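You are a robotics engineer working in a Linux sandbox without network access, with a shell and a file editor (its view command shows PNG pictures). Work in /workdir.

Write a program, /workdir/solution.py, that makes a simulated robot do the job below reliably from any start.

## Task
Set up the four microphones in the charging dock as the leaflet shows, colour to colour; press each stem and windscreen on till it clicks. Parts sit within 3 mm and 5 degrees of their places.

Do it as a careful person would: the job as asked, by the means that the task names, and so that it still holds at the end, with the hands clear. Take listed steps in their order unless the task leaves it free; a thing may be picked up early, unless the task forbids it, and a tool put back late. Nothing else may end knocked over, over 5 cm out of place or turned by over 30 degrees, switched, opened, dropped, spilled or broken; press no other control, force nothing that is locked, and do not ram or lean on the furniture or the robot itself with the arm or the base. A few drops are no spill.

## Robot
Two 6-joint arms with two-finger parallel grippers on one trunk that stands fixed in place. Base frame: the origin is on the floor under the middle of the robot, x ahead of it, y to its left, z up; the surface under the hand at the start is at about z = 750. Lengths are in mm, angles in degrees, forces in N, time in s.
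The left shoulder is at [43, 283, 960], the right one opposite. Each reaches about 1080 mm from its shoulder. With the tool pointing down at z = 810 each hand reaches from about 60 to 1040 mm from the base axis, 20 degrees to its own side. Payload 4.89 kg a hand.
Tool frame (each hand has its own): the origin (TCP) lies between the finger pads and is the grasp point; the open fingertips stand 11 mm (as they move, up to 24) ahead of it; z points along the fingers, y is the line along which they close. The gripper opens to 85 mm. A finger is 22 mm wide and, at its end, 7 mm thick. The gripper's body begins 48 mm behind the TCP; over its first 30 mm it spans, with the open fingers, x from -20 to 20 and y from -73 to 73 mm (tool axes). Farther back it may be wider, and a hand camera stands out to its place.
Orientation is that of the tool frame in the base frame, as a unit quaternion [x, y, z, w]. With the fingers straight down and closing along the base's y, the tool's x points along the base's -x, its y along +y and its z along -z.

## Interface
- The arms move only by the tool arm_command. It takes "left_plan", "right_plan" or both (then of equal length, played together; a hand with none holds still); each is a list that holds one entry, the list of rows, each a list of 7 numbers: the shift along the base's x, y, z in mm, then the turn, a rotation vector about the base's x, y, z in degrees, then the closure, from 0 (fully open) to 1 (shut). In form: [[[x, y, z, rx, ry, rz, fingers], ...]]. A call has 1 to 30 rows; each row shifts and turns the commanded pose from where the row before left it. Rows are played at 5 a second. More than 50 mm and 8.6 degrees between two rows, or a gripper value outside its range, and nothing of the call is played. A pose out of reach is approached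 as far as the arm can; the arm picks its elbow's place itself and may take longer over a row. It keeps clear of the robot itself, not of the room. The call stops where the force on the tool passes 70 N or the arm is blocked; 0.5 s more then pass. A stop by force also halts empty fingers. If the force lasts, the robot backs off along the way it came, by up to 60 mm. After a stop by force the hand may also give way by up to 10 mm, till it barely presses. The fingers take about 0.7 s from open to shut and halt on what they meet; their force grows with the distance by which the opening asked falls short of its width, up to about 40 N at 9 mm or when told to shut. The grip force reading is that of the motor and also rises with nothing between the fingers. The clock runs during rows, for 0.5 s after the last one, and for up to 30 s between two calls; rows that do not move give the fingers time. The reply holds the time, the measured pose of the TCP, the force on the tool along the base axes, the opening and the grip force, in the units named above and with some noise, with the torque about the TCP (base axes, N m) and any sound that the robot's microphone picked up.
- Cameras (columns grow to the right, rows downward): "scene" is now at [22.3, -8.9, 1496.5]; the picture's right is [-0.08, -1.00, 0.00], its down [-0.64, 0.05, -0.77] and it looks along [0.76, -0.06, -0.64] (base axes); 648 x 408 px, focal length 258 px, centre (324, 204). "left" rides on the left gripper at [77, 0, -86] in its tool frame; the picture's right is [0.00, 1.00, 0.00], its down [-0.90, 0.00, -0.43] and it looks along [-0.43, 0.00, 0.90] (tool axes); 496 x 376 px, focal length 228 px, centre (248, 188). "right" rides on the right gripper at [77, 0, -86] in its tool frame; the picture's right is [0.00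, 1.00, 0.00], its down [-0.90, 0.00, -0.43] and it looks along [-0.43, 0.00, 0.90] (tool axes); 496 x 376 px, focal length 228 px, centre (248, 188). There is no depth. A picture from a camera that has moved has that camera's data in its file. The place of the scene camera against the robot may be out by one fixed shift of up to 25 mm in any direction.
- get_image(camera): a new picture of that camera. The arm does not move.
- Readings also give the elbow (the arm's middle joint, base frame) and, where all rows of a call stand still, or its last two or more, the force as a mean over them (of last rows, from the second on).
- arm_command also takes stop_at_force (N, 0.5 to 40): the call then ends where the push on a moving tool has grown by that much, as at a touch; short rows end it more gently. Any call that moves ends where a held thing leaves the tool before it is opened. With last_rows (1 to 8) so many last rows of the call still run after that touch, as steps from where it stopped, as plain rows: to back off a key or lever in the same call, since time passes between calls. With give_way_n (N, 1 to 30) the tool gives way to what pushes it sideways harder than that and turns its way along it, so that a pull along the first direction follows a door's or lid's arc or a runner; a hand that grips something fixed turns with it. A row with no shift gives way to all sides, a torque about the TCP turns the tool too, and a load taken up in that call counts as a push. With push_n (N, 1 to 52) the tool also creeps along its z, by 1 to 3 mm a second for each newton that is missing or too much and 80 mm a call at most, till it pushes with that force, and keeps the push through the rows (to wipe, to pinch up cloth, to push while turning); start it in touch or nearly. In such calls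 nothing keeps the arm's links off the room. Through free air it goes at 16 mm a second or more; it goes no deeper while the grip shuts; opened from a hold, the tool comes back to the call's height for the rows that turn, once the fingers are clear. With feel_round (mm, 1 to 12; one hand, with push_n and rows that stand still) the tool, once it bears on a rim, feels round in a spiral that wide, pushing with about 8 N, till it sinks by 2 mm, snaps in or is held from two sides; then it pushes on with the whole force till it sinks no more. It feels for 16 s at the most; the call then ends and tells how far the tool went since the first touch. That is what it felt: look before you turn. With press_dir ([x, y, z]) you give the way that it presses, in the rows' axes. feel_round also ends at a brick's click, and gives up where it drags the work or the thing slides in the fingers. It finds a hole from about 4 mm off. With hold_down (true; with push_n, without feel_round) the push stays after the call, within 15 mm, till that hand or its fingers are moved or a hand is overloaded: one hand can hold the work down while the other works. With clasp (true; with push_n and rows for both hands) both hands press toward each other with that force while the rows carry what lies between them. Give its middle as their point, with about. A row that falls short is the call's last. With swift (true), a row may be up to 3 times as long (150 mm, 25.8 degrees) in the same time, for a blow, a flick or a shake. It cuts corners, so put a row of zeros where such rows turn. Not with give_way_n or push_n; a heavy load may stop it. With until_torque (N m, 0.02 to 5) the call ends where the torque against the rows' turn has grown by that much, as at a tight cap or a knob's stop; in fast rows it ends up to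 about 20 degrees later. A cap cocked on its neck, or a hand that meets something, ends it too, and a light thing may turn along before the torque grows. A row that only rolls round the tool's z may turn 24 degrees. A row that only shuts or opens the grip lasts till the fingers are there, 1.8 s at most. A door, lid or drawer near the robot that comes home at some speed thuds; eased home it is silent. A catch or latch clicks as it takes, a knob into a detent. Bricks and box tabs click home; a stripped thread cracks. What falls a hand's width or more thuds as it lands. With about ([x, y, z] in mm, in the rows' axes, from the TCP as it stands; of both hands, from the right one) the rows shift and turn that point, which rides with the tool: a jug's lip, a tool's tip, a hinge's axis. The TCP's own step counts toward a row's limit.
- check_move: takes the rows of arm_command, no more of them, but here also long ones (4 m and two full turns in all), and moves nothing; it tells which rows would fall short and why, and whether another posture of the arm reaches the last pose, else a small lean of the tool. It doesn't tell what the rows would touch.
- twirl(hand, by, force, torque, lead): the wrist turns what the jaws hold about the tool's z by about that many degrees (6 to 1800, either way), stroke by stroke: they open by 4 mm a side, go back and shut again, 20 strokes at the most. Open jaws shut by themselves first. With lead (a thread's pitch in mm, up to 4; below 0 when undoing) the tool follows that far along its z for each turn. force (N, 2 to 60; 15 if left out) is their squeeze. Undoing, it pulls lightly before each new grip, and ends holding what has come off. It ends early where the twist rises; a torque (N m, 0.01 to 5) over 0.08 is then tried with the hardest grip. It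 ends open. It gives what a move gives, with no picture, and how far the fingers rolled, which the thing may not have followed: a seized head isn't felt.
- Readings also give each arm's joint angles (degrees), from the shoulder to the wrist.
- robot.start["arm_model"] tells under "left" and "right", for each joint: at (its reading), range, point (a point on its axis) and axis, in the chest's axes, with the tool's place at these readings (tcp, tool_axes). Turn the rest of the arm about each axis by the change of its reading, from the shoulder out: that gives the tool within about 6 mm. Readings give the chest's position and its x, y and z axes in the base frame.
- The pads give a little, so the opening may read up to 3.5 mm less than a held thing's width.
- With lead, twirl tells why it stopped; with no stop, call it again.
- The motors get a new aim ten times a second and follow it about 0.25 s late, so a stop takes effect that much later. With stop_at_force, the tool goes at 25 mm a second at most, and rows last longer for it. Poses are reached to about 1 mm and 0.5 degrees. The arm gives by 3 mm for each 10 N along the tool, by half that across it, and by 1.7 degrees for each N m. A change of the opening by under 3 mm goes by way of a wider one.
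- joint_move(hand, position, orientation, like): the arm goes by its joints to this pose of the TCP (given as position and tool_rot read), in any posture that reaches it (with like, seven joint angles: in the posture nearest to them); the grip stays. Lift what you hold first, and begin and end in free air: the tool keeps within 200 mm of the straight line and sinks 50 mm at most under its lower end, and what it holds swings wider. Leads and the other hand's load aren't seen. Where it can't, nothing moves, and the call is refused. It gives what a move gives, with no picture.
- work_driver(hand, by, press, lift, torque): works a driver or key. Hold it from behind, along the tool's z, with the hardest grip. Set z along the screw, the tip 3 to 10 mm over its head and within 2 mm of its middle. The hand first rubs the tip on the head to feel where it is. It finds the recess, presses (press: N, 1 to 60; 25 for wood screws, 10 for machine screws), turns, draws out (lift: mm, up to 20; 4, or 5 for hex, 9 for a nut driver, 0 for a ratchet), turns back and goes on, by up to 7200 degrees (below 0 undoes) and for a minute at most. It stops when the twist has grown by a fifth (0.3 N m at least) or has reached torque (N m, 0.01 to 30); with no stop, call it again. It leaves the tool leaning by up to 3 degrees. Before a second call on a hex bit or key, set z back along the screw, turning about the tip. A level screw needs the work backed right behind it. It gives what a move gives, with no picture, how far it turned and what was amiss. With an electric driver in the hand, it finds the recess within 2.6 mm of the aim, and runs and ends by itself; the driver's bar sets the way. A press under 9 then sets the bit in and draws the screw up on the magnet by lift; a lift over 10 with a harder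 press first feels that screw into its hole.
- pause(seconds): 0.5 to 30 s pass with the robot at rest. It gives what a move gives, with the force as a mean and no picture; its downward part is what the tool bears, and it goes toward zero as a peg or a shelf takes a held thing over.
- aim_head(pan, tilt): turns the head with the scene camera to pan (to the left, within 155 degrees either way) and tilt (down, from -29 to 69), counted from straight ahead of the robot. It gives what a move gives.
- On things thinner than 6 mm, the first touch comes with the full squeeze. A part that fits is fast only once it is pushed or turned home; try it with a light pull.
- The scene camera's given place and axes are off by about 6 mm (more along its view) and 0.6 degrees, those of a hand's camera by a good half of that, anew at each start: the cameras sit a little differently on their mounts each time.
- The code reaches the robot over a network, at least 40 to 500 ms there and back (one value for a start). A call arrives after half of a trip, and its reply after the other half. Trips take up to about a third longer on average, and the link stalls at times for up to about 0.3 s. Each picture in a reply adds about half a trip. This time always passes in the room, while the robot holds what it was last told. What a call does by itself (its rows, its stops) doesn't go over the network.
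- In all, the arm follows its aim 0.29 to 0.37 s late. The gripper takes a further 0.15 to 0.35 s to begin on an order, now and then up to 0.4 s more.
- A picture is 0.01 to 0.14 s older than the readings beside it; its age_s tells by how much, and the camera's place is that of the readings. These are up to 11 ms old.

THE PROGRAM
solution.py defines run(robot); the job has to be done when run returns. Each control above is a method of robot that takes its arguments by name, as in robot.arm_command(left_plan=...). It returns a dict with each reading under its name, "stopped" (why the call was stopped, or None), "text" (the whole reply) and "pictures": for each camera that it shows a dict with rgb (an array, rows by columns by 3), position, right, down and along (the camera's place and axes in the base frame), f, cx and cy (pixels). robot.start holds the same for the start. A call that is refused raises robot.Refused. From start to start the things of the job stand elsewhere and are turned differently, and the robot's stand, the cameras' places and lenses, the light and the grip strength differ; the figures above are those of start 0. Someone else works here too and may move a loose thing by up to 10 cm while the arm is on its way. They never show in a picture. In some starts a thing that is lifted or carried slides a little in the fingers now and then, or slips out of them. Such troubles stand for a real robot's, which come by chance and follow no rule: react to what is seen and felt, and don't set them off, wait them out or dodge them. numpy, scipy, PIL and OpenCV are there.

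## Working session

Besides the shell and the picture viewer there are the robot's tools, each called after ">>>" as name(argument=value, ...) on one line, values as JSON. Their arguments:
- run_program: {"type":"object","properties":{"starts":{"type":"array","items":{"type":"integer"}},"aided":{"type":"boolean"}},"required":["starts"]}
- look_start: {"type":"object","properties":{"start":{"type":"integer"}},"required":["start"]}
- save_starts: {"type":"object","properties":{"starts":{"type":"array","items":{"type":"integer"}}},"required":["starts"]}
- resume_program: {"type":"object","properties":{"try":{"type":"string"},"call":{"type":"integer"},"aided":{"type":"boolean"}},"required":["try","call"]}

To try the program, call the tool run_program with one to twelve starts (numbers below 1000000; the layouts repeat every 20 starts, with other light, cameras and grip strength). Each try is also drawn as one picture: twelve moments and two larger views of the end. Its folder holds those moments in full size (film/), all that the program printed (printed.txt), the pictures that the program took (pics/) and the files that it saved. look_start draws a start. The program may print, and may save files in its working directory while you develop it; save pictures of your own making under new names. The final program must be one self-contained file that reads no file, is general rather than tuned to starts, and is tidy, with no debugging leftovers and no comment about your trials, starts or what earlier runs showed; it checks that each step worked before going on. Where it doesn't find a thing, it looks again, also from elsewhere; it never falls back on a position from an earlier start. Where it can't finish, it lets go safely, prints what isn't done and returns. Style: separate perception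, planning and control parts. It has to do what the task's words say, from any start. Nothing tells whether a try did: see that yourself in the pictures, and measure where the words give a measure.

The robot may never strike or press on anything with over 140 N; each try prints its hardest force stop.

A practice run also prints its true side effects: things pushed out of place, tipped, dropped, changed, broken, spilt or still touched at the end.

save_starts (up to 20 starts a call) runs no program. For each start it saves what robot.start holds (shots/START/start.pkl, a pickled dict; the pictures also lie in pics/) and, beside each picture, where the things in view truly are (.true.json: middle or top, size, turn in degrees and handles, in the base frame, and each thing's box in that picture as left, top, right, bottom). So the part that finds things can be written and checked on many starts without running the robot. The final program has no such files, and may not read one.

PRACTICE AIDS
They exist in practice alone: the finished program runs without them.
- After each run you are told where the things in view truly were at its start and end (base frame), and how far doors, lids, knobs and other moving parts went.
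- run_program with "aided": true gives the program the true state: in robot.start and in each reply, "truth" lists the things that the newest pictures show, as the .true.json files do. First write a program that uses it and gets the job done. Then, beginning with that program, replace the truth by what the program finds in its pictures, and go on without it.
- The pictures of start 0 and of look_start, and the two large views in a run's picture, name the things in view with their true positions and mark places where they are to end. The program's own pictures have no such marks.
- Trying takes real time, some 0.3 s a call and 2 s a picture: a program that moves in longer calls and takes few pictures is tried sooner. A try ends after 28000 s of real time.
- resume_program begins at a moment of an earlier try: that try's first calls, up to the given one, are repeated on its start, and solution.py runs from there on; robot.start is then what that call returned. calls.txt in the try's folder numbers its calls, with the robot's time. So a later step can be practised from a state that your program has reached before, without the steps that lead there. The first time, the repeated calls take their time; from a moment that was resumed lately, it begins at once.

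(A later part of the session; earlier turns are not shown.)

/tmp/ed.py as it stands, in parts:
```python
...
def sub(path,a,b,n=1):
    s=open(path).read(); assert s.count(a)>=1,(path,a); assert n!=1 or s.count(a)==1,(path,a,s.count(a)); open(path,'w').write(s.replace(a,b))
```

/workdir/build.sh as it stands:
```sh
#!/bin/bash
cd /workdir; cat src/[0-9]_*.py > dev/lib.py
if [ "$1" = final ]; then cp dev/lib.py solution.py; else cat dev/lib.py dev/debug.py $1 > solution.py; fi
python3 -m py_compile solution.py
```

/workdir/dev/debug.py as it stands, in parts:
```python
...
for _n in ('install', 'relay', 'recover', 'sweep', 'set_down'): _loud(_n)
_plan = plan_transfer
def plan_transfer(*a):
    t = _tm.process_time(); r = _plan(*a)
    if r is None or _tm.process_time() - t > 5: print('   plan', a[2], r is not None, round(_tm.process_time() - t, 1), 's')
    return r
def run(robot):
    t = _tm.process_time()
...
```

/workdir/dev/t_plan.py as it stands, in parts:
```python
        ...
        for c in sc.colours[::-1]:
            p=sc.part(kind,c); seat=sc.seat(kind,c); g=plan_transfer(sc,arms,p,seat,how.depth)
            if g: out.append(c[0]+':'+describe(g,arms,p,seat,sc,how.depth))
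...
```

```bash
cd /workdir && sed -n 295,362p src/3_planning.py; ls runs runs/011* runs/010* | head -60; cat dev/story.py dev/sum.py dev/cut.py dev/ed.py dev/ov.py
```

```text
        shift = part.middle - part.at(seat).middle
        turned = tilt_of(inverse(seat) @ part.pose) if part.kind in ROUND else min(
            angle_between(seat @ pose_of(yaw=spin), part.pose) for spin in HANDLING[part.kind].spins)
        return np.linalg.norm(shift[:2]), shift[2], turned

    def seated(self, part, colour):
        sideways, upward, turned = self.off_seat(part, colour)
        return sideways < 3 and abs(upward) < 4 and turned < 5

    def record(self, part, colour):
        """Note that a part is home; only a base has play in its seat."""
        seat = self.seat(part.kind, colour)
        part.pose = raised(part.pose, seat[2, 3] - part.pose[2, 3]) if part.kind == "base" else seat
        part.colour, part.done = colour, True

    def move_dock(self, pose):
        motion = pose @ inverse(self.dock.pose)
        for thing in [self.dock] + [part for part in self.parts if part.done]:
            thing.pose = motion @ thing.pose

    def on_table(self, points):
        """Whether a part may be at these points: near the dock and not a picture on the leaflet."""
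        sheet = apply(inverse(self.leaflet), points)
        printed = (sheet[..., 0] > -12) & (np.abs(sheet[..., 1]) < 245)
        return ~printed & (np.linalg.norm(points[..., :2] - self.dock.pose[:2, 3], axis=-1) < 620)

    def room(self, points):
        """How far each point is from the table and the known things."""
        return box_gaps(self.furnishings(), points, np.zeros(len(points)))

    def may_lean(self, part):
        """Whether there is anything but the table next to a part."""
        balls = PART_BALLS[part.kind]
        gaps = box_gaps(self.furnishings()[1:], apply(part.pose, balls[:, :3]), balls[:, 3])
        return not self.surveyed or gaps.min() < 8

    def place_trays(self):
        """Work out the trays from the rows of parts that stand on them."""
        for kind, boxes in TRAY_BOXES.items():
            feet = [part.pose[:2, 3] for part in self.parts if part.kind == kind and tilt_of(part.pose) < 12
                    and abs(part.pose[2, 3] - self.table - TRAY_HEIGHT) < 6]
            row = row_of(feet)
            if row is not None:
                tray = pose_of([*row[0], self.table], row[1])
                others = [part.pose[:3, 3] for part in self.parts if part.kind == "windscreen"]
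                if others and np.median(apply(inverse(tray), others)[:, 1]) < 0:
                    tray = tray @ pose_of(yaw=180)
                self.trays.append(Thing("tray", None, tray, [Piece(box(*ranges), None) for ranges in boxes]))

    def furnishings(self, without=()):
        """Boxes round the table and what is known to be on it."""
        boxes = [obstacle(pose_of(self.table * UP), (1300, 0, -50), (950, 1200, 50))]
        if self.dock is not None:
            boxes += [obstacle(self.dock.pose, (-5.5, 0, -11), (62, 148, 11)),
                      obstacle(self.leaflet, (0, 0, 150), (0, 220, 152), 8)]
        boxes += [obstacle(tray.pose, piece.middle, np.ptp(piece.corners, axis=0) / 2)
                  for tray in self.trays for piece in tray.pieces]
        return boxes + [obstacle_of(part) for part in self.parts if part not in without]

    def obstacles(self, without=()):
        """Boxes that the arms keep clear of; before the survey, all the space in which parts may stand."""
        ground = pose_of(self.table * UP)
        boxes = [obstacle(ground, (260, 0, 0), (50, 1000, 185), 15)]         # the backs of chairs
        if not self.surveyed:
            boxes.append(obstacle(ground, (900, 0, 0), (330, 1000, 205)))
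        return boxes + self.furnishings(without)


runs:
002_start1
003_start0
004_start0
004_start5
005_start0
006_start2
006_start4
006_start6
006_start7
008_start0
008_start1
008_start10
008_start17
008_start2
008_start7
009_start2
009_start4
010_start11
010_start12
010_start3
010_start5
010_start8
010_start9
011_start13
011_start14
011_start15
011_start16

runs/010_start11:
calls.txt
f013_dock_None.pkl
f024_dock_None.pkl
f044_base_yellow.pkl
f052_base_yellow.pkl
f052_dock_None.pkl
f057_base_yellow.pkl
f060_base_green.pkl
f080_base_green.pkl
f087_base_green.pkl
f087_dock_None.pkl
f092_base_green.pkl
f095_base_blue.pkl
f102_base_blue.pkl
f102_dock_None.pkl
f107_base_blue.pkl
f110_base_red.pkl
f119_base_red.pkl
f119_dock_None.pkl
f124_base_red.pkl
f127_battery_None.pkl
f127_battery_None_w.pkl
f133_base_yellow.pkl
f133_battery_None.pkl
f133_battery_None_w.pkl
f141_battery_None.pkl
f145_battery_None.pkl
f145_battery_None_w.pkl
f154_battery_None.pkl
f154_battery_None_w.pkl
"""compact story of what went wrong in runs"""
import sys,re,itertools
for run in sys.argv[1:]:
    L=open(run+'/printed.txt').read().split('\n'); out=[]; n=0; after=False
    for l in L:
        m=re.match(r'\s+\[(\d+)\]',l)
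        if m: n=int(m.group(1))
        if l and not l.startswith((' ','==','---','cpu')): out.append((n,l.replace('DROPPED for practice in row','DROP'))); after=True
        elif l.startswith('== install') and after: out.append((n,'  '+' '.join(l.split()[1:2]+l.split()[-9:]))); after=False
        elif l.startswith(('== relay','== set_down')): out.append((n,'  '+l[3:90]))
        elif l.startswith('   search') and not l.endswith('[]') and after:
            out.append((n,'  found '+re.sub(r"v\[.*?s: |\.0\b|'|,| yaw \S+",'',l[10:])[:150]))
        elif 'STOP' in l and 'touch' not in l and 'left the tool' not in l: out.append((n,l[:200]))
    print('#',run)
    for k,g in itertools.groupby(out,key=lambda x:x[1]):
        g=list(g); print(g[0][0],re.sub(r'(?<=\S) +',' ',k),f'x{len(g)}' if len(g)>1 else '')
"""short summary of runs: messages that are not routine"""
import sys,re
for run in sys.argv[1:]:
    L=open(run+'/printed.txt').read().split('\n'); t=[l for l in L if l.startswith('   [')]
    print('#',run,t[-1].split()[1] if t else '',sum("'snap'" in l for l in L),'snaps'); cur=''
    for l in L:
        if l.startswith('== install'): cur=l
        odd=(l and not l.startswith((' ','==','---'))) or l.startswith(('== relay','== recover','== set_down','   plan')) or "force': 13" in l or "force': 22" in l or ('STOP' in l and 'touch' not in l) or ('HEARD' in l and 'snap' not in l)
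        if odd:
            if cur and not l.startswith(('All','cpu','Not done')): print('  ',cur); cur=''
            print('    ',l.strip()[:230])
"""cut.py run first last : the log between two calls, shortened"""
import sys,re
run,a,b=sys.argv[1],int(sys.argv[2]),int(sys.argv[3]); n=0
for l in open(run+'/printed.txt'):
    m=re.match(r'\s+\[(\d+)\]',l)
    if m: n=int(m.group(1))
    if a<=n<=b and not l.startswith('---'):
        l=re.sub(r"\{'stop_at_force': (\d+)\}",r'f\1',l); l=re.sub(r'STOP stopped in (row \d+) \(\w+ hand\)',r'STOP \1',l); l=re.sub(r'\.0\b','',l); l=re.sub(r'\[ +','[',l); l=re.sub(r' +',' ',l); l=l.replace(', ',' ')
        l=re.sub(r' t\d+(\.\d)? ',' ',l,count=1) if m else l
        print(l.rstrip()[:int(sys.argv[4]) if len(sys.argv)>4 else 220])
import re
def sub(path,a,b,n=1):
    s=open(path).read(); assert s.count(a)>=1,(path,a); assert n!=1 or s.count(a)==1,(path,a,s.count(a)); open(path,'w').write(s.replace(a,b))
"""overlay of saved fits: ov.py run out name1 name2 ... ; options via env SC (scale), W (crop half size)"""
import sys,pickle,os,glob; sys.path.insert(0,'dev')
from lib import *
from PIL import Image, ImageDraw
class Cam: pass
def load_view(run,n,mount=None):
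    d=pickle.load(open(f'{run}/v{n:03d}.pkl','rb')); c=Cam(); c.stated=d['stated']; c.mount=(d['mount'] if mount is None else mount).copy()
    v=View(d['picture'],c,d['opening']); v.truth=d['truth']; v.raw=np.asarray(d['picture']['rgb']); v.opening=d['opening']; return v
def mk(kind,colour,pose):
    return Thing(kind,colour,pose,dock_pieces(['red','blue','green','yellow']) if kind=='dock' else None)
def load_fit(run,name):
    f=pickle.load(open(f'{run}/{name}.pkl','rb'))
    f['vs']=[load_view(run,n,f['mount']) for n in f['views']]
    f['oth']=[mk(*o) for o in f['others']]; f['thing']=mk(f['kind'],f['colour'],f['pose']); return f
def draw(v,things,others=(),centre=None,W=70,SC=5,gain=1.6,grip=True,plain=False,gamma=1.0):
    if centre is None: centre=v.project(apply(things[0].pose,np.mean([p.middle for p in things[0].pieces],0)))
    x0,y0=np.clip(np.round(centre-W),0,v.size-2*W).astype(int)
    a=(255*np.clip(v.raw[y0:y0+2*W,x0:x0+2*W]*float(gain)/255,0,1)**gamma).astype(np.uint8)
    im=Image.fromarray(a).resize((2*W*SC,2*W*SC),Image.BICUBIC); d=ImageDraw.Draw(im)
    if plain: return im
    def dot(p,c,r=0.8):
        x,y=(p-(x0,y0)+0.5)*SC; d.ellipse([x-r,y-r,x+r,y+r],fill=c)
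    for t in things:
        m=match(v,t,[o for o in others if o.pieces is not t.pieces],2)
        px=v.project(apply(t.pose,m.points)); ms=m.misses(t.pose)
        for p,f,e in zip(px,m.found,ms): dot(p,(0,255,0) if f and abs(e)<0.9 else (255,0,255),1.1)
    if grip:
        for pc in v.gripper.pieces:
            pts,_=outline(v,pc,v.tool,3)
            if len(pts):
                for p in v.project(apply(v.tool,pts)): dot(p,(255,160,0))
    return im
def sheet(ims,out,cols=3):
    w,h=ims[0].size; S=Image.new('RGB',(w*cols,h*((len(ims)+cols-1)//cols)))
    for i,im in enumerate(ims): S.paste(im,(w*(i%cols),h*(i//cols)))
    S.save(out)
if __name__=='__main__':
    run,out=sys.argv[1:3]; ims=[]; W=int(os.environ.get('W',70)); SC=int(os.environ.get('SC',4))
    for n in sys.argv[3:]:
        f=load_fit(run,n)
        if os.environ.get('P'): ims.append(draw(f['vs'][-1],[f['thing']],f['oth'],W=W,SC=SC,plain=True,gain=float(os.environ.get('G',1.6))))
        ims.append(draw(f['vs'][-1],[f['thing']],f['oth'],W=W,SC=SC,gain=float(os.environ.get('G',1.6))))
    sheet(ims,out,int(os.environ.get('C',3)))
```

```bash
cd /workdir && export OMP_NUM_THREADS=1 OPENBLAS_NUM_THREADS=1 && python3 - <<'E'
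import sys; sys.path.insert(0,'dev')
from ed import sub
sub('dev/t_plan.py',"g=plan_transfer(sc,arms,p,seat,how.depth)","g=plan_install(sc,arms,p,seat)")
sub('dev/debug.py',"""_plan = plan_transfer
def plan_transfer(*a):
    t = _tm.process_time(); r = _plan(*a)
    if r is None or _tm.process_time() - t > 5: print('   plan', a[2], r is not None, round(_tm.process_time() - t, 1), 's')
    return r
""","""def _timed(f):
    def g(*a):
        t = _tm.process_time(); r = f(*a)
        if r is None or _tm.process_time() - t > 5: print('   plan', f.__name__, a[2], r is not None, round(_tm.process_time() - t, 1), 's')
        return r
    return g
plan_install, plan_relay = _timed(plan_install), _timed(plan_relay)
""")
E
./build.sh; (python3 dev/t_plan.py 0 1 2 3 4 5 6 7 8 9 > /tmp/p0.txt 2>&1 & python3 dev/t_plan.py 10 11 12 13 14 15 16 17 18 19 > /tmp/p1.txt 2>&1; wait); cat /tmp/p0.txt /tmp/p1.txt | cut -c1-200
```

```text
0 2
   base y:r-0 h25w50 93>0 m8.6 r19c7 a27 | g:r-0 h25w50 93>0 m8.6 r18c7 a27 | b:r-0 h25w50 93>0 m8.6 r19c7 a27 | r:r-0 h25w50 93>0 m8.6 r20c7 a27
   batt y:r-0 h34w36 6>0 m8.1 r22c6 a8 | g:r10 h34w36 6>0 m7.1 r20c6 a12 | b:l5 h34w36 6>0 m7.7 r17c6 a10 | r:l-0 h34w36 6>0 m7.9 r21c6 a8
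   stem y:r20 h165w11 21>0 m7.0 r13c7 a23 | g:r-0 h165w11 6>0 m9.0 r11c7 a23 | b:l10 h165w11 -9>0 m7.9 r10c7 a24 | r:l-0 h165w11 6>0 m9.0 r6c7 a24
   wind y:r-0 h19w28 -69>0 m8.7 r15c6 a18 | g:r-0 h19w28 -69>0 m8.3 r15c6 a18 | b:l5 h19w28 -69>-15 m7.9 r14c6 a18 | r:l-0 h19w28 -69>0 m8.7 r14c6 a19
   t 28.7
1 2
   base y:r-0 h25w50 91>0 m8.6 r18c7 a27 | g:r-0 h25w50 91>0 m8.5 r19c7 a17 | b:r-0 h25w50 91>0 m8.6 r19c7 a27 | r:r-0 h25w50 91>0 m8.6 r19c7 a27
   batt y:r-0 h34w36 -7>0 m8.2 r23c6 a9 | g:r-0 h34w36 -7>0 m8.2 r28c6 a8 | b:r15 h34w36 -7>0 m6.7 r14c6 a17 | r:l10 h34w36 -7>0 m6.7 r22c6 a12
   stem y:r10 h165w11 -7>0 m8.1 r13c7 a24 | g:r-0 h165w11 -7>0 m9.0 r11c7 a24 | b:r20 h165w11 23>0 m6.8 r10c7 a23 | r:r-0 h165w11 -7>0 m9.0 r7c7 a24
   wind y:r-0 h19w28 68>0 m8.7 r16c6 a19 | g:r-0 h19w28 68>0 m8.7 r15c6 a17 | b:r-5 h19w28 -112>0 m7.8 r20c6 a18 | r:l20 h19w28 -82>0 m6.5 r16c6 a16
   t 28.0
2 2
   base y:r-0 h25w50 90>0 m8.6 r18c7 a27 | g:r-0 h25w50 90>0 m8.6 r18c7 a27 | b:r-0 h25w50 90>0 m8.6 r18c7 a27 | r:r5 h25w50 90>0 m7.4 r20c6 a27
   batt y:r-0 h34w36 -3>0 m8.2 r23c6 a9 | g:r10 h34w36 -3>0 m7.2 r20c6 a12 | b:l10 h34w14 -79>-90 m5.4 r18c6 a12 | r:l-0 h34w14 -93>90 m7.3 r41c6 a31
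   stem y:r15 h165w11 27>0 m7.6 r13c7 a24 | g:r-0 h165w11 -3>0 m9.0 r11c7 a23 | b:l10 h165w11 -18>0 m8.1 r10c7 a24 | r:l-0 h165w11 -3>0 m9.0 r7c7 a24
   wind y:r-0 h19w28 72>0 m8.7 r16c6 a19 | g:r-0 h19w28 72>0 m8.7 r15c6 a19 | b:l5 h19w28 -78>-15 m7.9 r13c6 a18 | r:l-0 h19w28 72>0 m8.7 r14c6 a18
   t 28.9
3 2
   base y:r-0 h25w50 89>0 m8.6 r18c7 a27 | g:r-0 h25w50 89>0 m8.6 r16c7 a26 | b:r-0 h25w50 89>0 m8.6 r18c7 a27 | r:r-0 h25w50 89>0 m8.2 r19c7 a27
   batt y:r-0 h34w36 1>0 m8.0 r21c6 a9 | g:l15 h34w36 1>0 m6.7 r17c6 a15 | b:l5 h34w36 1>0 m7.7 r17c6 a10 | r:l5 h34w36 1>0 m7.6 r19c6 a10
   stem y:r20 h165w11 31>0 m6.6 r13c7 a23 | g:r-0 h165w11 1>0 m9.0 r11c7 a23 | b:l15 h165w11 -14>0 m7.4 r10c7 a24 | r:l-0 h165w11 1>0 m9.0 r6c7 a24
   wind y:r-0 h19w28 -74>0 m8.7 r15c6 a18 | g:r5 h19w28 76>0 m7.9 r15c6 a18 | b:l5 h19w28 -74>-15 m7.9 r14c6 a18 | r:l10 h19w28 -74>0 m7.7 r15c6 a18
   t 25.4
4 2
   base y:r-0 h25w50 96>0 m8.6 r19c7 a27 | g:r-0 h25w50 96>0 m8.6 r19c7 a27 | b:r-0 h25w50 96>0 m8.6 r19c7 a27 | r:r-0 h25w50 96>0 m8.3 r21c7 a27
   batt y:r-0 h34w36 -4>0 m8.2 r23c6 a9 | g:r15 h34w36 -4>0 m6.8 r18c6 a16 | b:l5 h34w36 -4>0 m7.7 r18c6 a10 | r:l-0 h34w36 -4>0 m7.6 r18c6 a9
   stem y:r20 h165w11 11>0 m7.1 r14c7 a23 | g:r-0 h165w11 -4>0 m9.0 r11c7 a23 | b:l10 h165w11 -19>0 m7.8 r10c7 a24 | r:l-0 h165w11 -4>0 m9.0 r7c7 a24
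   wind y:r-0 h19w28 71>0 m8.7 r16c6 a19 | g:r5 h19w28 71>0 m8.3 r15c6 a18 | b:l5 h19w28 -79>-15 m7.9 r14c6 a18 | r:l-0 h19w28 71>0 m8.5 r14c6 a19
   t 28.3
5 2
   base y:r-0 h25w50 94>0 m8.6 r19c7 a27 | g:r-0 h25w50 94>0 m8.6 r19c7 a26 | b:r-0 h25w50 94>0 m8.6 r19c7 a27 | r:r-0 h25w50 94>0 m8.2 r20c7 a27
   batt y:r-0 h34w36 -1>0 m7.9 r21c6 a9 | g:l15 h34w36 -1>0 m6.7 r17c6 a16 | b:l5 h34w36 -1>0 m7.7 r17c6 a10 | r:l5 h34w36 -1>0 m7.7 r19c6 a10
   stem y:r20 h165w11 29>0 m6.6 r13c7 a23 | g:r-0 h165w11 -1>0 m9.0 r11c7 a23 | b:l15 h165w11 -16>0 m7.3 r10c7 a24 | r:l-0 h165w11 -1>0 m9.0 r6c7 a24
   wind y:r-0 h19w28 74>0 m8.7 r16c6 a19 | g:r10 h19w28 74>0 m7.8 r15c6 a16 | b:l5 h19w28 -76>-15 m7.9 r14c6 a18 | r:l10 h19w28 -76>0 m7.4 r15c6 a16
   t 26.3
6 2
   base y:r-0 h25w50 88>0 m8.6 r17c7 a27 | g:r-0 h25w50 88>0 m8.6 r17c7 a27 | b:r-0 h25w50 88>0 m8.6 r18c7 a27 | r:r-0 h25w50 88>0 m8.1 r20c7 a27
   batt y:r-0 h34w36 7>0 m8.2 r21c6 a9 | g:r15 h34w36 7>0 m6.8 r24c6 a16 | b:l5 h34w36 7>0 m7.7 r19c6 a10 | r:l-0 h34w36 7>0 m7.9 r18c6 a9
   stem y:r25 h165w11 22>0 m6.5 r14c7 a22 | g:r-0 h165w11 7>0 m9.0 r10c7 a23 | b:l15 h165w11 -8>0 m7.5 r10c7 a24 | r:l-0 h165w11 7>0 m9.0 r6c7 a24
   wind y:r-0 h19w28 -68>0 m8.7 r15c6 a18 | g:r5 h19w28 82>0 m7.7 r16c6 a18 | b:l5 h19w28 -68>-15 m7.9 r13c6 a18 | r:l5 h19w28 -68>0 m7.9 r14c6 a18
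   t 26.1
7 2
   base y:r-0 h25w50 -86>0 m8.7 r18c7 a27 | g:r-0 h25w50 89>0 m8.6 r17c7 a27 | b:r-0 h25w50 89>0 m8.6 r19c7 a27 | r:r-0 h25w50 89>0 m8.3 r19c7 a27
   batt y:r-0 h34w36 5>0 m8.1 r21c6 a8 | g:r15 h34w36 5>0 m6.7 r20c6 a15 | b:l5 h34w36 5>0 m7.7 r18c6 a10 | r:l-0 h34w36 5>0 m7.7 r23c6 a9
   stem y:r20 h165w11 35>0 m6.7 r13c7 a23 | g:r-0 h165w11 5>0 m9.0 r11c7 a23 | b:l15 h165w11 -10>0 m7.6 r10c7 a24 | r:l-0 h165w11 5>0 m9.0 r6c7 a24
   wind y:r-0 h19w28 -70>0 m8.7 r15c6 a18 | g:r5 h19w28 80>0 m8.1 r16c6 a18 | b:l5 h19w28 -70>-15 m7.9 r14c6 a18 | r:l5 h19w28 -70>0 m8.2 r14c6 a18
   t 24.9
8 2
   base y:r-0 h25w50 90>0 m8.6 r18c7 a27 | g:r-0 h25w50 90>0 m8.6 r16c7 a27 | b:r-0 h25w50 90>0 m8.6 r18c7 a27 | r:r5 h25w50 90>0 m7.7 r21c7 a27
   batt y:r-0 h34w36 -3>0 m8.0 r23c6 a8 | g:r10 h34w36 -3>0 m7.1 r21c6 a12 | b:l5 h34w36 -3>0 m7.7 r18c6 a10 | r:l-0 h34w14 -93>90 m7.3 r40c6 a30
   stem y:r15 h165w11 27>0 m7.5 r13c7 a24 | g:r-0 h165w11 -3>0 m9.0 r11c7 a23 | b:l10 h165w11 -18>0 m7.9 r10c7 a24 | r:l-0 h165w11 -3>0 m9.0 r6c7 a24
   wind y:r-0 h19w28 72>0 m8.7 r16c6 a19 | g:r-0 h19w28 72>0 m8.6 r15c6 a19 | b:l5 h19w28 -78>-15 m7.9 r13c6 a18 | r:l-0 h19w28 72>0 m8.6 r14c6 a18
   t 30.2
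9 2
   base y:r-0 h25w50 90>0 m8.6 r18c7 a27 | g:r-0 h25w50 90>0 m8.6 r17c7 a19 | b:r-0 h25w50 90>0 m8.6 r19c7 a27 | r:r-0 h25w50 90>0 m8.5 r20c7 a27
   batt y:r-0 h34w36 2>0 m8.2 r21c6 a9 | g:r15 h34w36 2>0 m6.8 r20c6 a16 | b:l5 h34w36 2>0 m7.7 r17c6 a10 | r:l-0 h34w36 2>0 m7.4 r20c6 a9
   stem y:r20 h165w11 32>0 m6.9 r13c7 a23 | g:r-0 h165w11 2>0 m9.0 r11c7 a23 | b:l15 h165w11 -13>0 m7.6 r10c7 a24 | r:l-0 h165w11 2>0 m9.0 r6c7 a24
   wind y:r-0 h19w28 -73>0 m8.7 r15c6 a18 | g:r5 h19w28 77>0 m8.2 r15c6 a18 | b:l5 h19w28 -73>-15 m7.9 r13c6 a18 | r:l5 h19w28 -73>0 m8.1 r15c6 a18
   t 25.3
10 2
   base y:r-0 h25w50 92>0 m8.6 r18c7 a27 | g:r-0 h25w50 92>0 m8.6 r18c7 a27 | b:r-0 h25w50 92>0 m8.6 r19c7 a27 | r:r-0 h25w50 92>0 m8.6 r20c7 a27
   batt y:r-0 h34w36 2>0 m8.2 r22c6 a9 | g:r-0 h34w36 2>0 m8.2 r18c6 a9 | b:r-0 h34w36 2>0 m8.0 r18c6 a9 | r:l-0 h34w36 2>0 m7.8 r18c6 a9
   stem y:r-0 h165w11 2>0 m9.0 r13c7 a23 | g:r-0 h165w11 2>0 m9.0 r11c7 a24 | b:l10 h165w11 -13>-15 m8.0 r10c7 a24 | r:r-0 h165w11 2>0 m9.0 r7c7 a24
   wind y:r-0 h19w28 -73>0 m8.7 r16c6 a19 | g:r-0 h19w28 -73>0 m8.7 r15c6 a19 | b:r-0 h19w28 -73>0 m8.7 r15c6 a19 | r:l-0 h19w28 -73>0 m8.4 r15c6 a19
   t 28.5
11 2
   base y:r-0 h25w50 93>0 m8.6 r18c7 a27 | g:r-0 h25w50 93>0 m8.6 r17c7 a24 | b:r-0 h25w50 93>0 m8.6 r19c7 a27 | r:r-0 h25w50 93>0 m8.5 r20c7 a27
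   batt y:r-0 h34w36 -4>0 m7.8 r22c6 a9 | g:l15 h34w36 -4>0 m6.7 r16c6 a15 | b:l5 h34w36 -4>0 m7.7 r17c6 a10 | r:l5 h34w36 -4>0 m7.2 r22c6 a10
   stem y:r20 h165w11 26>0 m6.9 r13c7 a23 | g:r-0 h165w11 -4>0 m9.0 r11c7 a23 | b:l15 h165w11 -19>0 m7.5 r10c7 a24 | r:l-0 h165w11 -4>0 m9.0 r6c7 a24
   wind y:r-0 h19w28 71>0 m8.7 r16c6 a19 | g:r5 h19w28 71>0 m8.0 r15c6 a18 | b:l5 h19w28 -79>-15 m7.9 r14c6 a18 | r:l10 h19w28 -79>0 m7.5 r15c6 a18
   t 28.0
12 2
   base y:r-0 h25w50 94>0 m8.6 r19c7 a27 | g:r-0 h25w50 94>0 m8.6 r19c7 a27 | b:r-0 h25w50 94>0 m8.6 r19c7 a27 | r:r-0 h25w50 94>0 m8.2 r20c7 a27
   batt y:r10 h34w36 3>0 m7.1 r21c6 a12 | g:l5 h34w36 3>0 m7.1 r19c6 a9 | b:l-0 h34w36 3>0 m8.2 r17c6 a9 | r:l-0 h34w36 3>0 m8.1 r19c6 a9
   stem y:l15 h165w11 3>-30 m7.2 r14c7 a24 | g:r5 h165w11 3>0 m8.6 r11c7 a24 | b:l15 h165w11 3>0 m7.7 r10c7 a24 | r:l-0 h165w11 3>0 m9.0 r6c7 a24
   wind y:r-0 h19w28 -72>0 m8.7 r15c6 a18 | g:l10 h19w28 -72>-15 m7.8 r14c6 a18 | b:l-0 h19w28 -72>0 m8.4 r14c6 a19 | r:l5 h19w28 -72>0 m8.3 r15c6 a18
   t 27.0
13 2
   base y:r-0 h25w50 93>0 m8.6 r19c7 a27 | g:r-0 h25w50 93>0 m8.6 r19c7 a27 | b:r-0 h25w50 93>0 m8.6 r19c7 a27 | r:r-0 h25w50 93>0 m7.9 r20c7 a27
   batt y:r-0 h34w36 -1>0 m8.2 r23c6 a9 | g:r10 h34w36 -1>0 m7.2 r27c6 a12 | b:l5 h34w36 -1>0 m7.7 r18c6 a10 | r:l-0 h34w14 -91>90 m7.3 r38c6 a30
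   stem y:r15 h165w11 29>0 m7.4 r13c7 a24 | g:r-0 h165w11 -1>0 m9.0 r11c7 a23 | b:l10 h165w11 -16>0 m8.0 r10c7 a24 | r:l-0 h165w11 -1>0 m9.0 r6c7 a24
   wind y:r-0 h19w28 74>0 m8.7 r16c6 a19 | g:r-0 h19w28 74>0 m8.7 r15c6 a19 | b:l5 h19w28 -76>-15 m7.9 r13c6 a18 | r:l-0 h19w28 74>0 m8.7 r14c6 a18
   t 29.1
14 2
   base y:r-0 h25w50 89>0 m8.6 r18c7 a27 | g:r-0 h25w50 89>0 m8.6 r17c7 a27 | b:r-0 h25w50 89>0 m8.6 r18c7 a27 | r:r-0 h25w50 89>0 m8.5 r19c7 a27
   batt y:r-0 h34w36 2>0 m8.2 r22c6 a9 | g:r-0 h34w36 2>0 m7.8 r25c6 a9 | b:l10 h34w36 2>0 m7.0 r14c6 a12 | r:l5 h34w36 2>0 m7.2 r19c6 a10
   stem y:r15 h165w11 2>0 m7.7 r13c7 a24 | g:r-0 h165w11 2>0 m9.0 r11c7 a24 | b:l15 h165w11 -13>0 m7.6 r10c7 a24 | r:r-0 h165w11 2>0 m9.0 r7c7 a23
   wind y:r-0 h19w28 -73>0 m8.7 r16c6 a19 | g:r-0 h19w28 -73>0 m8.7 r15c6 a18 | b:l10 h19w28 -73>-30 m7.3 r13c6 a18 | r:l5 h19w28 -73>0 m8.2 r15c6 a18
   t 27.3
15 2
   base y:r-0 h25w50 88>0 m8.6 r17c7 a27 | g:r-0 h25w50 88>0 m8.6 r17c7 a27 | b:r-0 h25w50 88>0 m8.6 r18c7 a27 | r:r-0 h25w50 88>0 m8.6 r19c7 a27
   batt y:r-0 h34w36 -2>0 m8.2 r22c6 a9 | g:l15 h34w36 -2>0 m6.7 r17c6 a16 | b:l5 h34w36 -2>0 m7.7 r17c6 a10 | r:l5 h34w36 -2>0 m6.9 r20c6 a9
   stem y:r20 h165w11 28>0 m7.0 r13c7 a23 | g:r-0 h165w11 -2>0 m9.0 r11c7 a23 | b:l15 h165w11 -17>0 m7.6 r10c7 a24 | r:l-0 h165w11 -2>0 m9.0 r6c7 a24
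   wind y:r-0 h19w28 73>0 m8.7 r16c6 a19 | g:r5 h19w28 73>0 m8.3 r15c6 a18 | b:l5 h19w28 -77>-15 m7.9 r13c6 a18 | r:l5 h19w28 -77>0 m7.9 r15c6 a18
   t 26.0
16 2
   base y:r-0 h25w50 92>0 m8.6 r18c7 a27 | g:r-0 h25w50 92>0 m8.6 r17c7 a27 | b:r-0 h25w50 92>0 m8.6 r19c7 a27 | r:r-0 h25w50 92>0 m7.5 r19c4 a27
   batt y:r-0 h34w36 2>0 m8.0 r21c6 a8 | g:l15 h34w36 2>0 m6.7 r20c6 a16 | b:l5 h34w36 2>0 m7.7 r17c6 a10 | r:l5 h34w36 2>0 m7.7 r16c6 a10
   stem y:r25 h165w11 17>0 m6.6 r13c7 a22 | g:r-0 h165w11 2>0 m9.0 r10c7 a23 | b:l20 h165w11 2>0 m7.2 r10c7 a23 | r:l-0 h165w11 2>0 m9.0 r6c7 a24
   wind y:r-0 h19w28 -73>0 m8.7 r15c6 a18 | g:r5 h19w28 77>0 m7.7 r15c6 a16 | b:l5 h19w28 -73>-15 m7.9 r13c6 a18 | r:l10 h19w28 -73>0 m7.3 r15c6 a15
   t 27.1
17 2
   base y:l-0 h25w50 94>0 m8.6 r19c7 a27 | g:r-0 h25w50 94>0 m8.3 r20c7 a26 | b:l-0 h25w50 94>0 m8.6 r19c7 a27 | r:l-15 h25w50 94>0 m6.0 r21c7 a25
   batt y:l-0 h34w36 0>0 m8.2 r21c6 a9 | g:l-0 h34w36 0>0 m8.2 r16c6 a9 | b:l-0 h34w36 0>0 m8.2 r16c6 a9 | r:l-0 h34w14 -90>90 m7.3 r39c6 a20
   stem y:l-0 h165w11 0>0 m9.0 r13c7 a26 | g:l-0 h165w11 0>0 m9.0 r10c7 a26 | b:l5 h165w11 0>0 m8.2 r9c7 a25 | r:l-0 h165w11 0>0 m9.0 r6c7 a26
   wind y:l-0 h19w28 -75>0 m8.5 r15c6 a19 | g:l-0 h19w28 -75>0 m8.7 r15c6 a19 | b:l-0 h19w28 -75>0 m8.7 r14c6 a19 | r:l-0 h19w28 -75>0 m8.7 r15c6 a19
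   t 25.9
18 2
   base y:r-0 h25w50 85>0 m8.7 r17c7 a27 | g:r-0 h25w50 85>0 m8.7 r17c7 a27 | b:r-0 h25w50 85>0 m8.7 r18c7 a27 | r:r-0 h25w50 85>0 m8.6 r19c7 a27
   batt y:r-0 h34w36 -4>0 m8.1 r22c6 a9 | g:l15 h34w36 -4>0 m6.7 r18c6 a15 | b:l5 h34w36 -4>0 m7.7 r17c6 a10 | r:l5 h34w36 -4>0 m7.0 r21c6 a10
   stem y:r20 h165w11 26>0 m7.1 r13c7 a23 | g:r-0 h165w11 -4>0 m9.0 r11c7 a23 | b:l15 h165w11 -4>0 m7.6 r9c7 a24 | r:l-0 h165w11 -4>0 m9.0 r6c7 a24
   wind y:r-0 h19w28 71>0 m8.7 r16c6 a19 | g:r5 h19w28 71>0 m8.3 r15c6 a18 | b:l5 h19w28 -79>-15 m7.9 r13c6 a18 | r:l5 h19w28 -79>0 m7.8 r15c6 a18
   t 24.3
19 2
   base y:r-0 h25w50 89>0 m8.6 r18c7 a27 | g:r-0 h25w50 89>0 m8.6 r17c7 a24 | b:r-0 h25w50 89>0 m8.6 r18c7 a27 | r:r-0 h25w50 89>0 m8.4 r20c7 a27
   batt y:r-0 h34w36 0>0 m8.1 r21c6 a9 | g:l15 h34w36 0>0 m6.7 r17c6 a16 | b:l5 h34w36 0>0 m7.7 r17c6 a10 | r:l5 h34w36 0>0 m7.5 r19c6 a10
   stem y:r20 h165w11 30>0 m6.7 r13c7 a23 | g:r-0 h165w11 0>0 m9.0 r11c7 a23 | b:l15 h165w11 -15>0 m7.5 r10c7 a24 | r:l-0 h165w11 0>0 m9.0 r6c7 a24
   wind y:r-0 h19w28 -75>0 m8.7 r16c6 a19 | g:r5 h19w28 75>0 m8.0 r15c6 a18 | b:l5 h19w28 -75>-15 m7.9 r14c6 a18 | r:l10 h19w28 -75>0 m7.8 r15c6 a18
   t 24.5
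```

```bash
cd /workdir && cp -r src dev/src_v3 && export OMP_NUM_THREADS=1 OPENBLAS_NUM_THREADS=1 && python3 dev/story.py runs/011_start13 runs/011_start14 runs/011_start15 runs/011_start16 | cut -c1-190 | head -120; cat dev/t_sweep.py
```

```text
# runs/011_start13
51 yellow base: DROP 2 of 19 
60   found base yellow [[ 756. -289.6 769.6] y83 t0 truth [756 -290 787] tilt 0 err [ 0. 0.4 -0.4]] 
68   install yellow right h25 w50 lean 0 short 0.0 m8.4 
139 yellow battery: DROP 7 of 22 
148   found battery None [[607. 103. 755.9] y53 t90 truth [597 86 757] tilt 90 err [-0.7 0.2 -1.1]] 
156   install yellow left h34 w36 lean -45 short 0.0 m2.9 
209 green battery: DROP 20 of 27 
226   install green left h34 w36 lean -15 short 2.2 m6.8 
255 blue battery: DROP 6 of 17 
262   found battery None [[ 865.9 -148.1 748.7] y-0 t0 truth [837 -123 790] tilt 0 err [ 28.9 -25.1 -21.3]] 
280   found battery None [[876.3 136. 769.4] y-178 t0 truth [876 136 790] tilt 0 err [ 0.3 -0. -0.6]] 
280   install blue left h34 w36 lean -5 short 0.4 m6.0 
330 red battery: it is no longer where it was 
337   found battery None [[853.4 14.4 748.3] y-0 t0 truth [837 -49 790] tilt 0 err [ 16.4 63.4 -21.7]] 
355   found battery None [[913.5 186.6 755.3] y-2 t24 truth [837 -49 790] tilt 0 err [ 68.4 236.7 -16.4]] 
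355   install red left h34 w36 lean 5 short 0.0 m6.0 
358 red battery: it has shifted, and there is no room for the fingers 
397   found battery None [[917.7 190.2 756.4] y179 t31 truth [837 -49 790] tilt 0 err [ 70.5 239.8 -16.4]] 
397   install red left h34 w36 lean 5 short 0.0 m6.6 
400 red battery: it is no longer where it was 
407   found battery None [[853.4 14.1 748.2] y-180 t0 truth [837 -49 790] tilt 0 err [ 16.4 63.1 -21.8]] 
416 red battery: no grip on it was found x3
416   install yellow right h165 w11.2 lean -15 short 0.0 m7.6 
427 yellow stem: DROP 8 of 12 
436   found stem yellow [[ 807.5 -138.5 807.8] y125 t96 truth [816 -227 799] tilt 96 err [-0.6 0.8 -0.2]] 
444   install yellow right h165 w11.2 lean -20 short 0.0 m6.7 
488 blue stem: DROP 7 of 9 
498   found stem blue [[802. -44.1 802.3] y-50 t84 truth [821 -130 812] tilt 84 err [-0. -0.1 -0.9]] 
506   install blue right h165 w11.2 lean 25 short 0.0 m5.2 
520 blue stem: the blue base is no longer where it was 
520   set_down right [802. -44. 802.] 
535   found stem blue [[970.6 22.5 756.6] y-170 t90 truth [985 -65 758] tilt 90 err [ 1.3 0.4 -1.5]] 
535   found battery None [[ 941.9 -212.5 755.4] y163 t90 truth [923 -207 757] tilt 90 err [-0.2 0.3 -1.6]] 
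543 blue stem: no grip on it was found 
543   install red left h165 w11.2 lean 0 short 0.0 m9.0 
562 blue stem: no grip on it was found x3
562   install yellow right h19 w28 lean 0 short 0.0 m8.7 
592 green windscreen: DROP 6 of 15 
602   found windscreen green [[705.8 34.8 763.6] y70 t90 truth [687 42 764] tilt 90 err [-0.1 -0.4 -0.4]] 
612   install green right h19 w28 lean -65 short 0.0 m1.5 
657 red battery: no grip on it was found x6
657 blue stem: no grip on it was found x6
659 Not done: red battery, blue stem, blue windscreen 
# runs/011_start14
50 yellow base: DROP 13 of 18 
59   found base yellow [[ 806.4 -232.4 768.2] y1 t15 truth [806 -237 785] tilt 16 err [ 0.5 0.3 -0.3]] 
67   install yellow right h25 w50 lean 0 short 0.0 m8.8 
135 red base: DROP 11 of 20 
144   found base red [[ 819.3 -151.2 796.2] y32 t1 truth [819 -151 813] tilt 0 err [ 0.5 -0.2 0.2]] 
152   install red right h25 w50 lean 0 short 0.0 m8.8 
181 yellow battery: DROP 8 of 22 
190   found battery None [[578.2 27.7 769.1] y-151 t112 truth [593 38 757] tilt 90 err [ 0.7 -0.1 4.7]] 
198   install yellow right h34 w36 lean 0 short 0.0 m7.1 
266 red battery: no grip on it was found x6
266   install yellow right h165 w11.2 lean -15 short 0.0 m7.8 
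277 yellow stem: DROP 8 of 14 
286   found stem yellow [[ 697.4 -164.1 756.3] y-27 t82 truth [689 -251 769] tilt 82 err [ 0.8 -0.4 -0.4]] 
294   install yellow right h112 w7.4 lean -20 short 0.0 m5.3 
303 yellow stem: the fingers did not shut on it as they should 
312   found stem yellow [[ 698.6 -164. 756.3] y-157 t82 truth [690 -251 769] tilt 82 err [ 0.8 -0.2 -0.4]] 
320   install yellow right h112 w7.4 lean -20 short 0.0 m5.3 
331 yellow stem: the fingers did not shut on it as they should 
340   found stem yellow [[ 697.7 -164.5 756.6] y-76 t82 truth [690 -252 769] tilt 82 err [ 0.3 0.2 -0. ]] 
340   found battery None [[ 808.9 -164.7 756. ] y153 t90 truth [835 -172 790] tilt 0 err [-46.1 7.3 -34. ]] 
348   install green right h165 w11.2 lean 0 short 0.0 m9.0 
396 red stem: DROP 4 of 6 
413   found stem red [[816.2 -34.8 814.3] y99 t112 truth [875 -93 781] tilt 112 err [-0.6 0.7 -0.4]] 
413   install red right h112 w7.4 lean -65 short 0.0 m0.4 
444 yellow stem: the fingers did not shut on it as they should 
453   found stem yellow [[ 698.2 -164.8 756.4] y-149 t82 truth [691 -252 769] tilt 82 err [ 0.5 -0.2 -0.4]] 
461   install yellow right h112 w7.4 lean -20 short 0.0 m5.3 
471 yellow stem: the fingers did not shut on it as they should 
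480   found stem yellow [[ 699. -165.1 756.4] y-32 t82 truth [692 -253 769] tilt 82 err [ 0.5 0.5 -0.2]] 
488   install yellow right h112 w7.4 lean -20 short 0.0 m5.3 
498 yellow stem: the fingers did not shut on it as they should 
507   found stem yellow [[ 698.9 -165.4 756.4] y-63 t82 truth [691 -253 769] tilt 82 err [ 0.6 0.3 -0. ]] 
515   install green right h19 w28 lean 0 short 0.0 m8.7 
527 green windscreen: DROP 4 of 15 
537   found windscreen green [[742.2 38.2 779. ] y-53 t74 truth [751 20 784] tilt 73 err [-0.3 1. 0.6]] 
547   install green left h19 w28 lean -65 short 0.0 m1.9 
596 red windscreen: DROP 8 of 14 
603   found windscreen red [[884.1 87.3 783.8] y155 t90 truth [892 106 784] tilt 90 err [ 0.6 -0.6 -0.2]] 
612 red windscreen: no grip on it was found x5
620 red battery: no grip on it was found x6
620   install yellow right h112 w7.4 lean -20 short 0.0 m5.3 
629 yellow stem: the fingers did not shut on it as they should 
638   found stem yellow [[ 698.7 -165.9 756.1] y-112 t82 truth [691 -254 769] tilt 82 err [ 1. 0.7 -0.3]] 
646   install yellow right h112 w7.4 lean -20 short 0.0 m5.2 
656 yellow stem: the fingers did not shut on it as they should 
665   found stem yellow [[ 698.8 -166.4 756.5] y-68 t82 truth [692 -254 769] tilt 82 err [0.6 0.2 0.1]] 
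673   install yellow right h112 w7.4 lean -20 short 0.0 m5.3 
682 yellow stem: the fingers did not shut on it as they should 
691   found stem yellow [[ 699.5 -166.8 756.4] y-105 t82 truth [693 -254 769] tilt 82 err [ 0.8 -0.3 -0.1]] 
699   install yellow right h112 w7.4 lean -20 short 0.0 m5.3 
710 yellow stem: the fingers did not shut on it as they should 
719   found stem yellow [[ 700. -167. 756.4] y-117 t82 truth [695 -255 769] tilt 82 err [-0. 0.5 0.2]] 
727   install yellow right h112 w7.4 lean -20 short 0.0 m5.2 
736 yellow stem: the fingers did not shut on it as they should 
745   found stem yellow [[ 699.9 -167.5 756.6] y-76 t82 truth [695 -255 769] tilt 81 err [0.3 0. 0.2]] 
753   install yellow right h112 w7.4 lean -20 short 0.0 m5.3 
761 yellow stem: the fingers did not shut on it as they should 
770   found stem yellow [[ 700.5 -168. 756.7] y-73 t82 truth [696 -256 769] tilt 81 err [-0.1 0.5 0.4]] 
778 red windscreen: no grip on it was found x6
780 Not done: red battery, yellow stem, red windscreen, yellow windscreen 
# runs/011_start15
50 yellow base: DROP 14 of 18 
67   install green right h25 w50 lean 0 short 0.0 m8.6 
99 blue base: DROP 3 of 18 
108   found base blue [[ 675.1 -199.5 750.2] y74 t0 truth [674 -199 767] tilt 0 err [ 1.1 -0.6 0.2]] 
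116   install blue left h25 w50 lean 0 short 0.0 m8.7 
120 blue base: it is no longer where it was 
129   found base blue [[ 681.1 -141.6 749.8] y73 t0 truth [681 -142 767] tilt 0 err [ 0.1 0.4 -0.2]] 
137   install blue left h25 w50 lean 0 short 0.0 m8.7 
204 green battery: DROP 15 of 25 
221   install green left h34 w36 lean -15 short 2.2 m6.8 
267 red battery: no grip on it was found x6
267   install yellow right h165 w11.2 lean -20 short 0.0 m7.3 
298 green stem: DROP 7 of 11 
307   found stem green [[706.3 -51.9 757.9] y-25 t90 truth [666 -130 758] tilt 90 err [ 0.1 -0.8 -0.3]] 
"""search benchmark on the saved sweeps: t_sweep.py kind [step] [runglob]"""
import sys,time; sys.path.insert(0,'dev')
from sweeps import *
import lib
kind=sys.argv[1]; step=int(sys.argv[2]) if len(sys.argv)>2 else 1
ALL=[s for s in pickle.load(open('/tmp/sweeps.pkl','rb')) if re.search(sys.argv[3] if len(sys.argv)>3 else '',s['run'])]
part=os.environ.get('PART'); seen={}; R=dict(hit=0,miss=0,false=0); t0=time.time()
def prep(s,kind):
    sc,views,T=load(s); true=[(t['centre'],t['tilt']) for t in T if t['name']==NAME[kind]]
    O=[(c,t) for k,c,t in s['odd'] if k==kind]
    keep=[]
    for p in sc.parts:
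        near=[t for t in T if t['name']==NAME[p.kind] and np.linalg.norm(p.middle-t['centre'])<5]
        inview=any(v.inside(v.project(p.middle)) for v in views)
        if (near or not inview) and not (p.kind==kind and any(np.linalg.norm(p.middle-c)<8 for c,_ in O)): keep.append(p)
    sc.parts=keep
    return sc,views,true,O
if __name__=='__main__':
  for i,s in enumerate(ALL):
    O=[(c,t) for k,c,t in s['odd'] if k==kind]
    key=(s['run'],tuple(np.round(s['target'][:2]/60)),tuple(tuple(np.round(c/10)) for c,_ in O)); seen[key]=seen.get(key,0)+1
    if seen[key]>1 or (not O and (kind!='battery' or i%step)): continue
    if part and i%2!=int(part): continue
    sc,views,true,O=prep(s,kind)
    def allowed(points): return sc.on_table(points)&(np.linalg.norm(points[...,:2]-s['target'][:2],axis=-1)<SEARCH_RADIUS)
    F=[]
    for colour in [None] if kind=='battery' else [c for c in COLOURS if sc.part(kind,c) is None]:
        F+=search(kind,colour,views,sc,s['target'])[:9 if kind=='battery' else 1]
    out=[]
    for c,t in O:
        f=[p for p in F if np.linalg.norm(p.middle-c)<4 and abs(tilt_of(p.pose)-t)<9]; R['hit' if f else 'miss']+=1
        out.append(f"ok t{t} e{np.linalg.norm(f[0].middle-c):.1f}" if f else f'MISS {c} t{t}')
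    for j,p in enumerate(F):
        if not any(np.linalg.norm(p.middle-c)<4 and abs(tilt_of(p.pose)-t)<9 for c,t in true):
            r=fit(p,views,sc.solids,(.01,)*6,(2,)); R['false']+=1; out.append(f'FALSE#{j} {p.middle.round()} t{tilt_of(p.pose):.0f} s{r.support:.2f} n{r.count}')
    if out: print(i,s['run'][5:],s['n'],s['target'][:2],*out,flush=True)
  print(R,round(time.time()-t0),'s')
```

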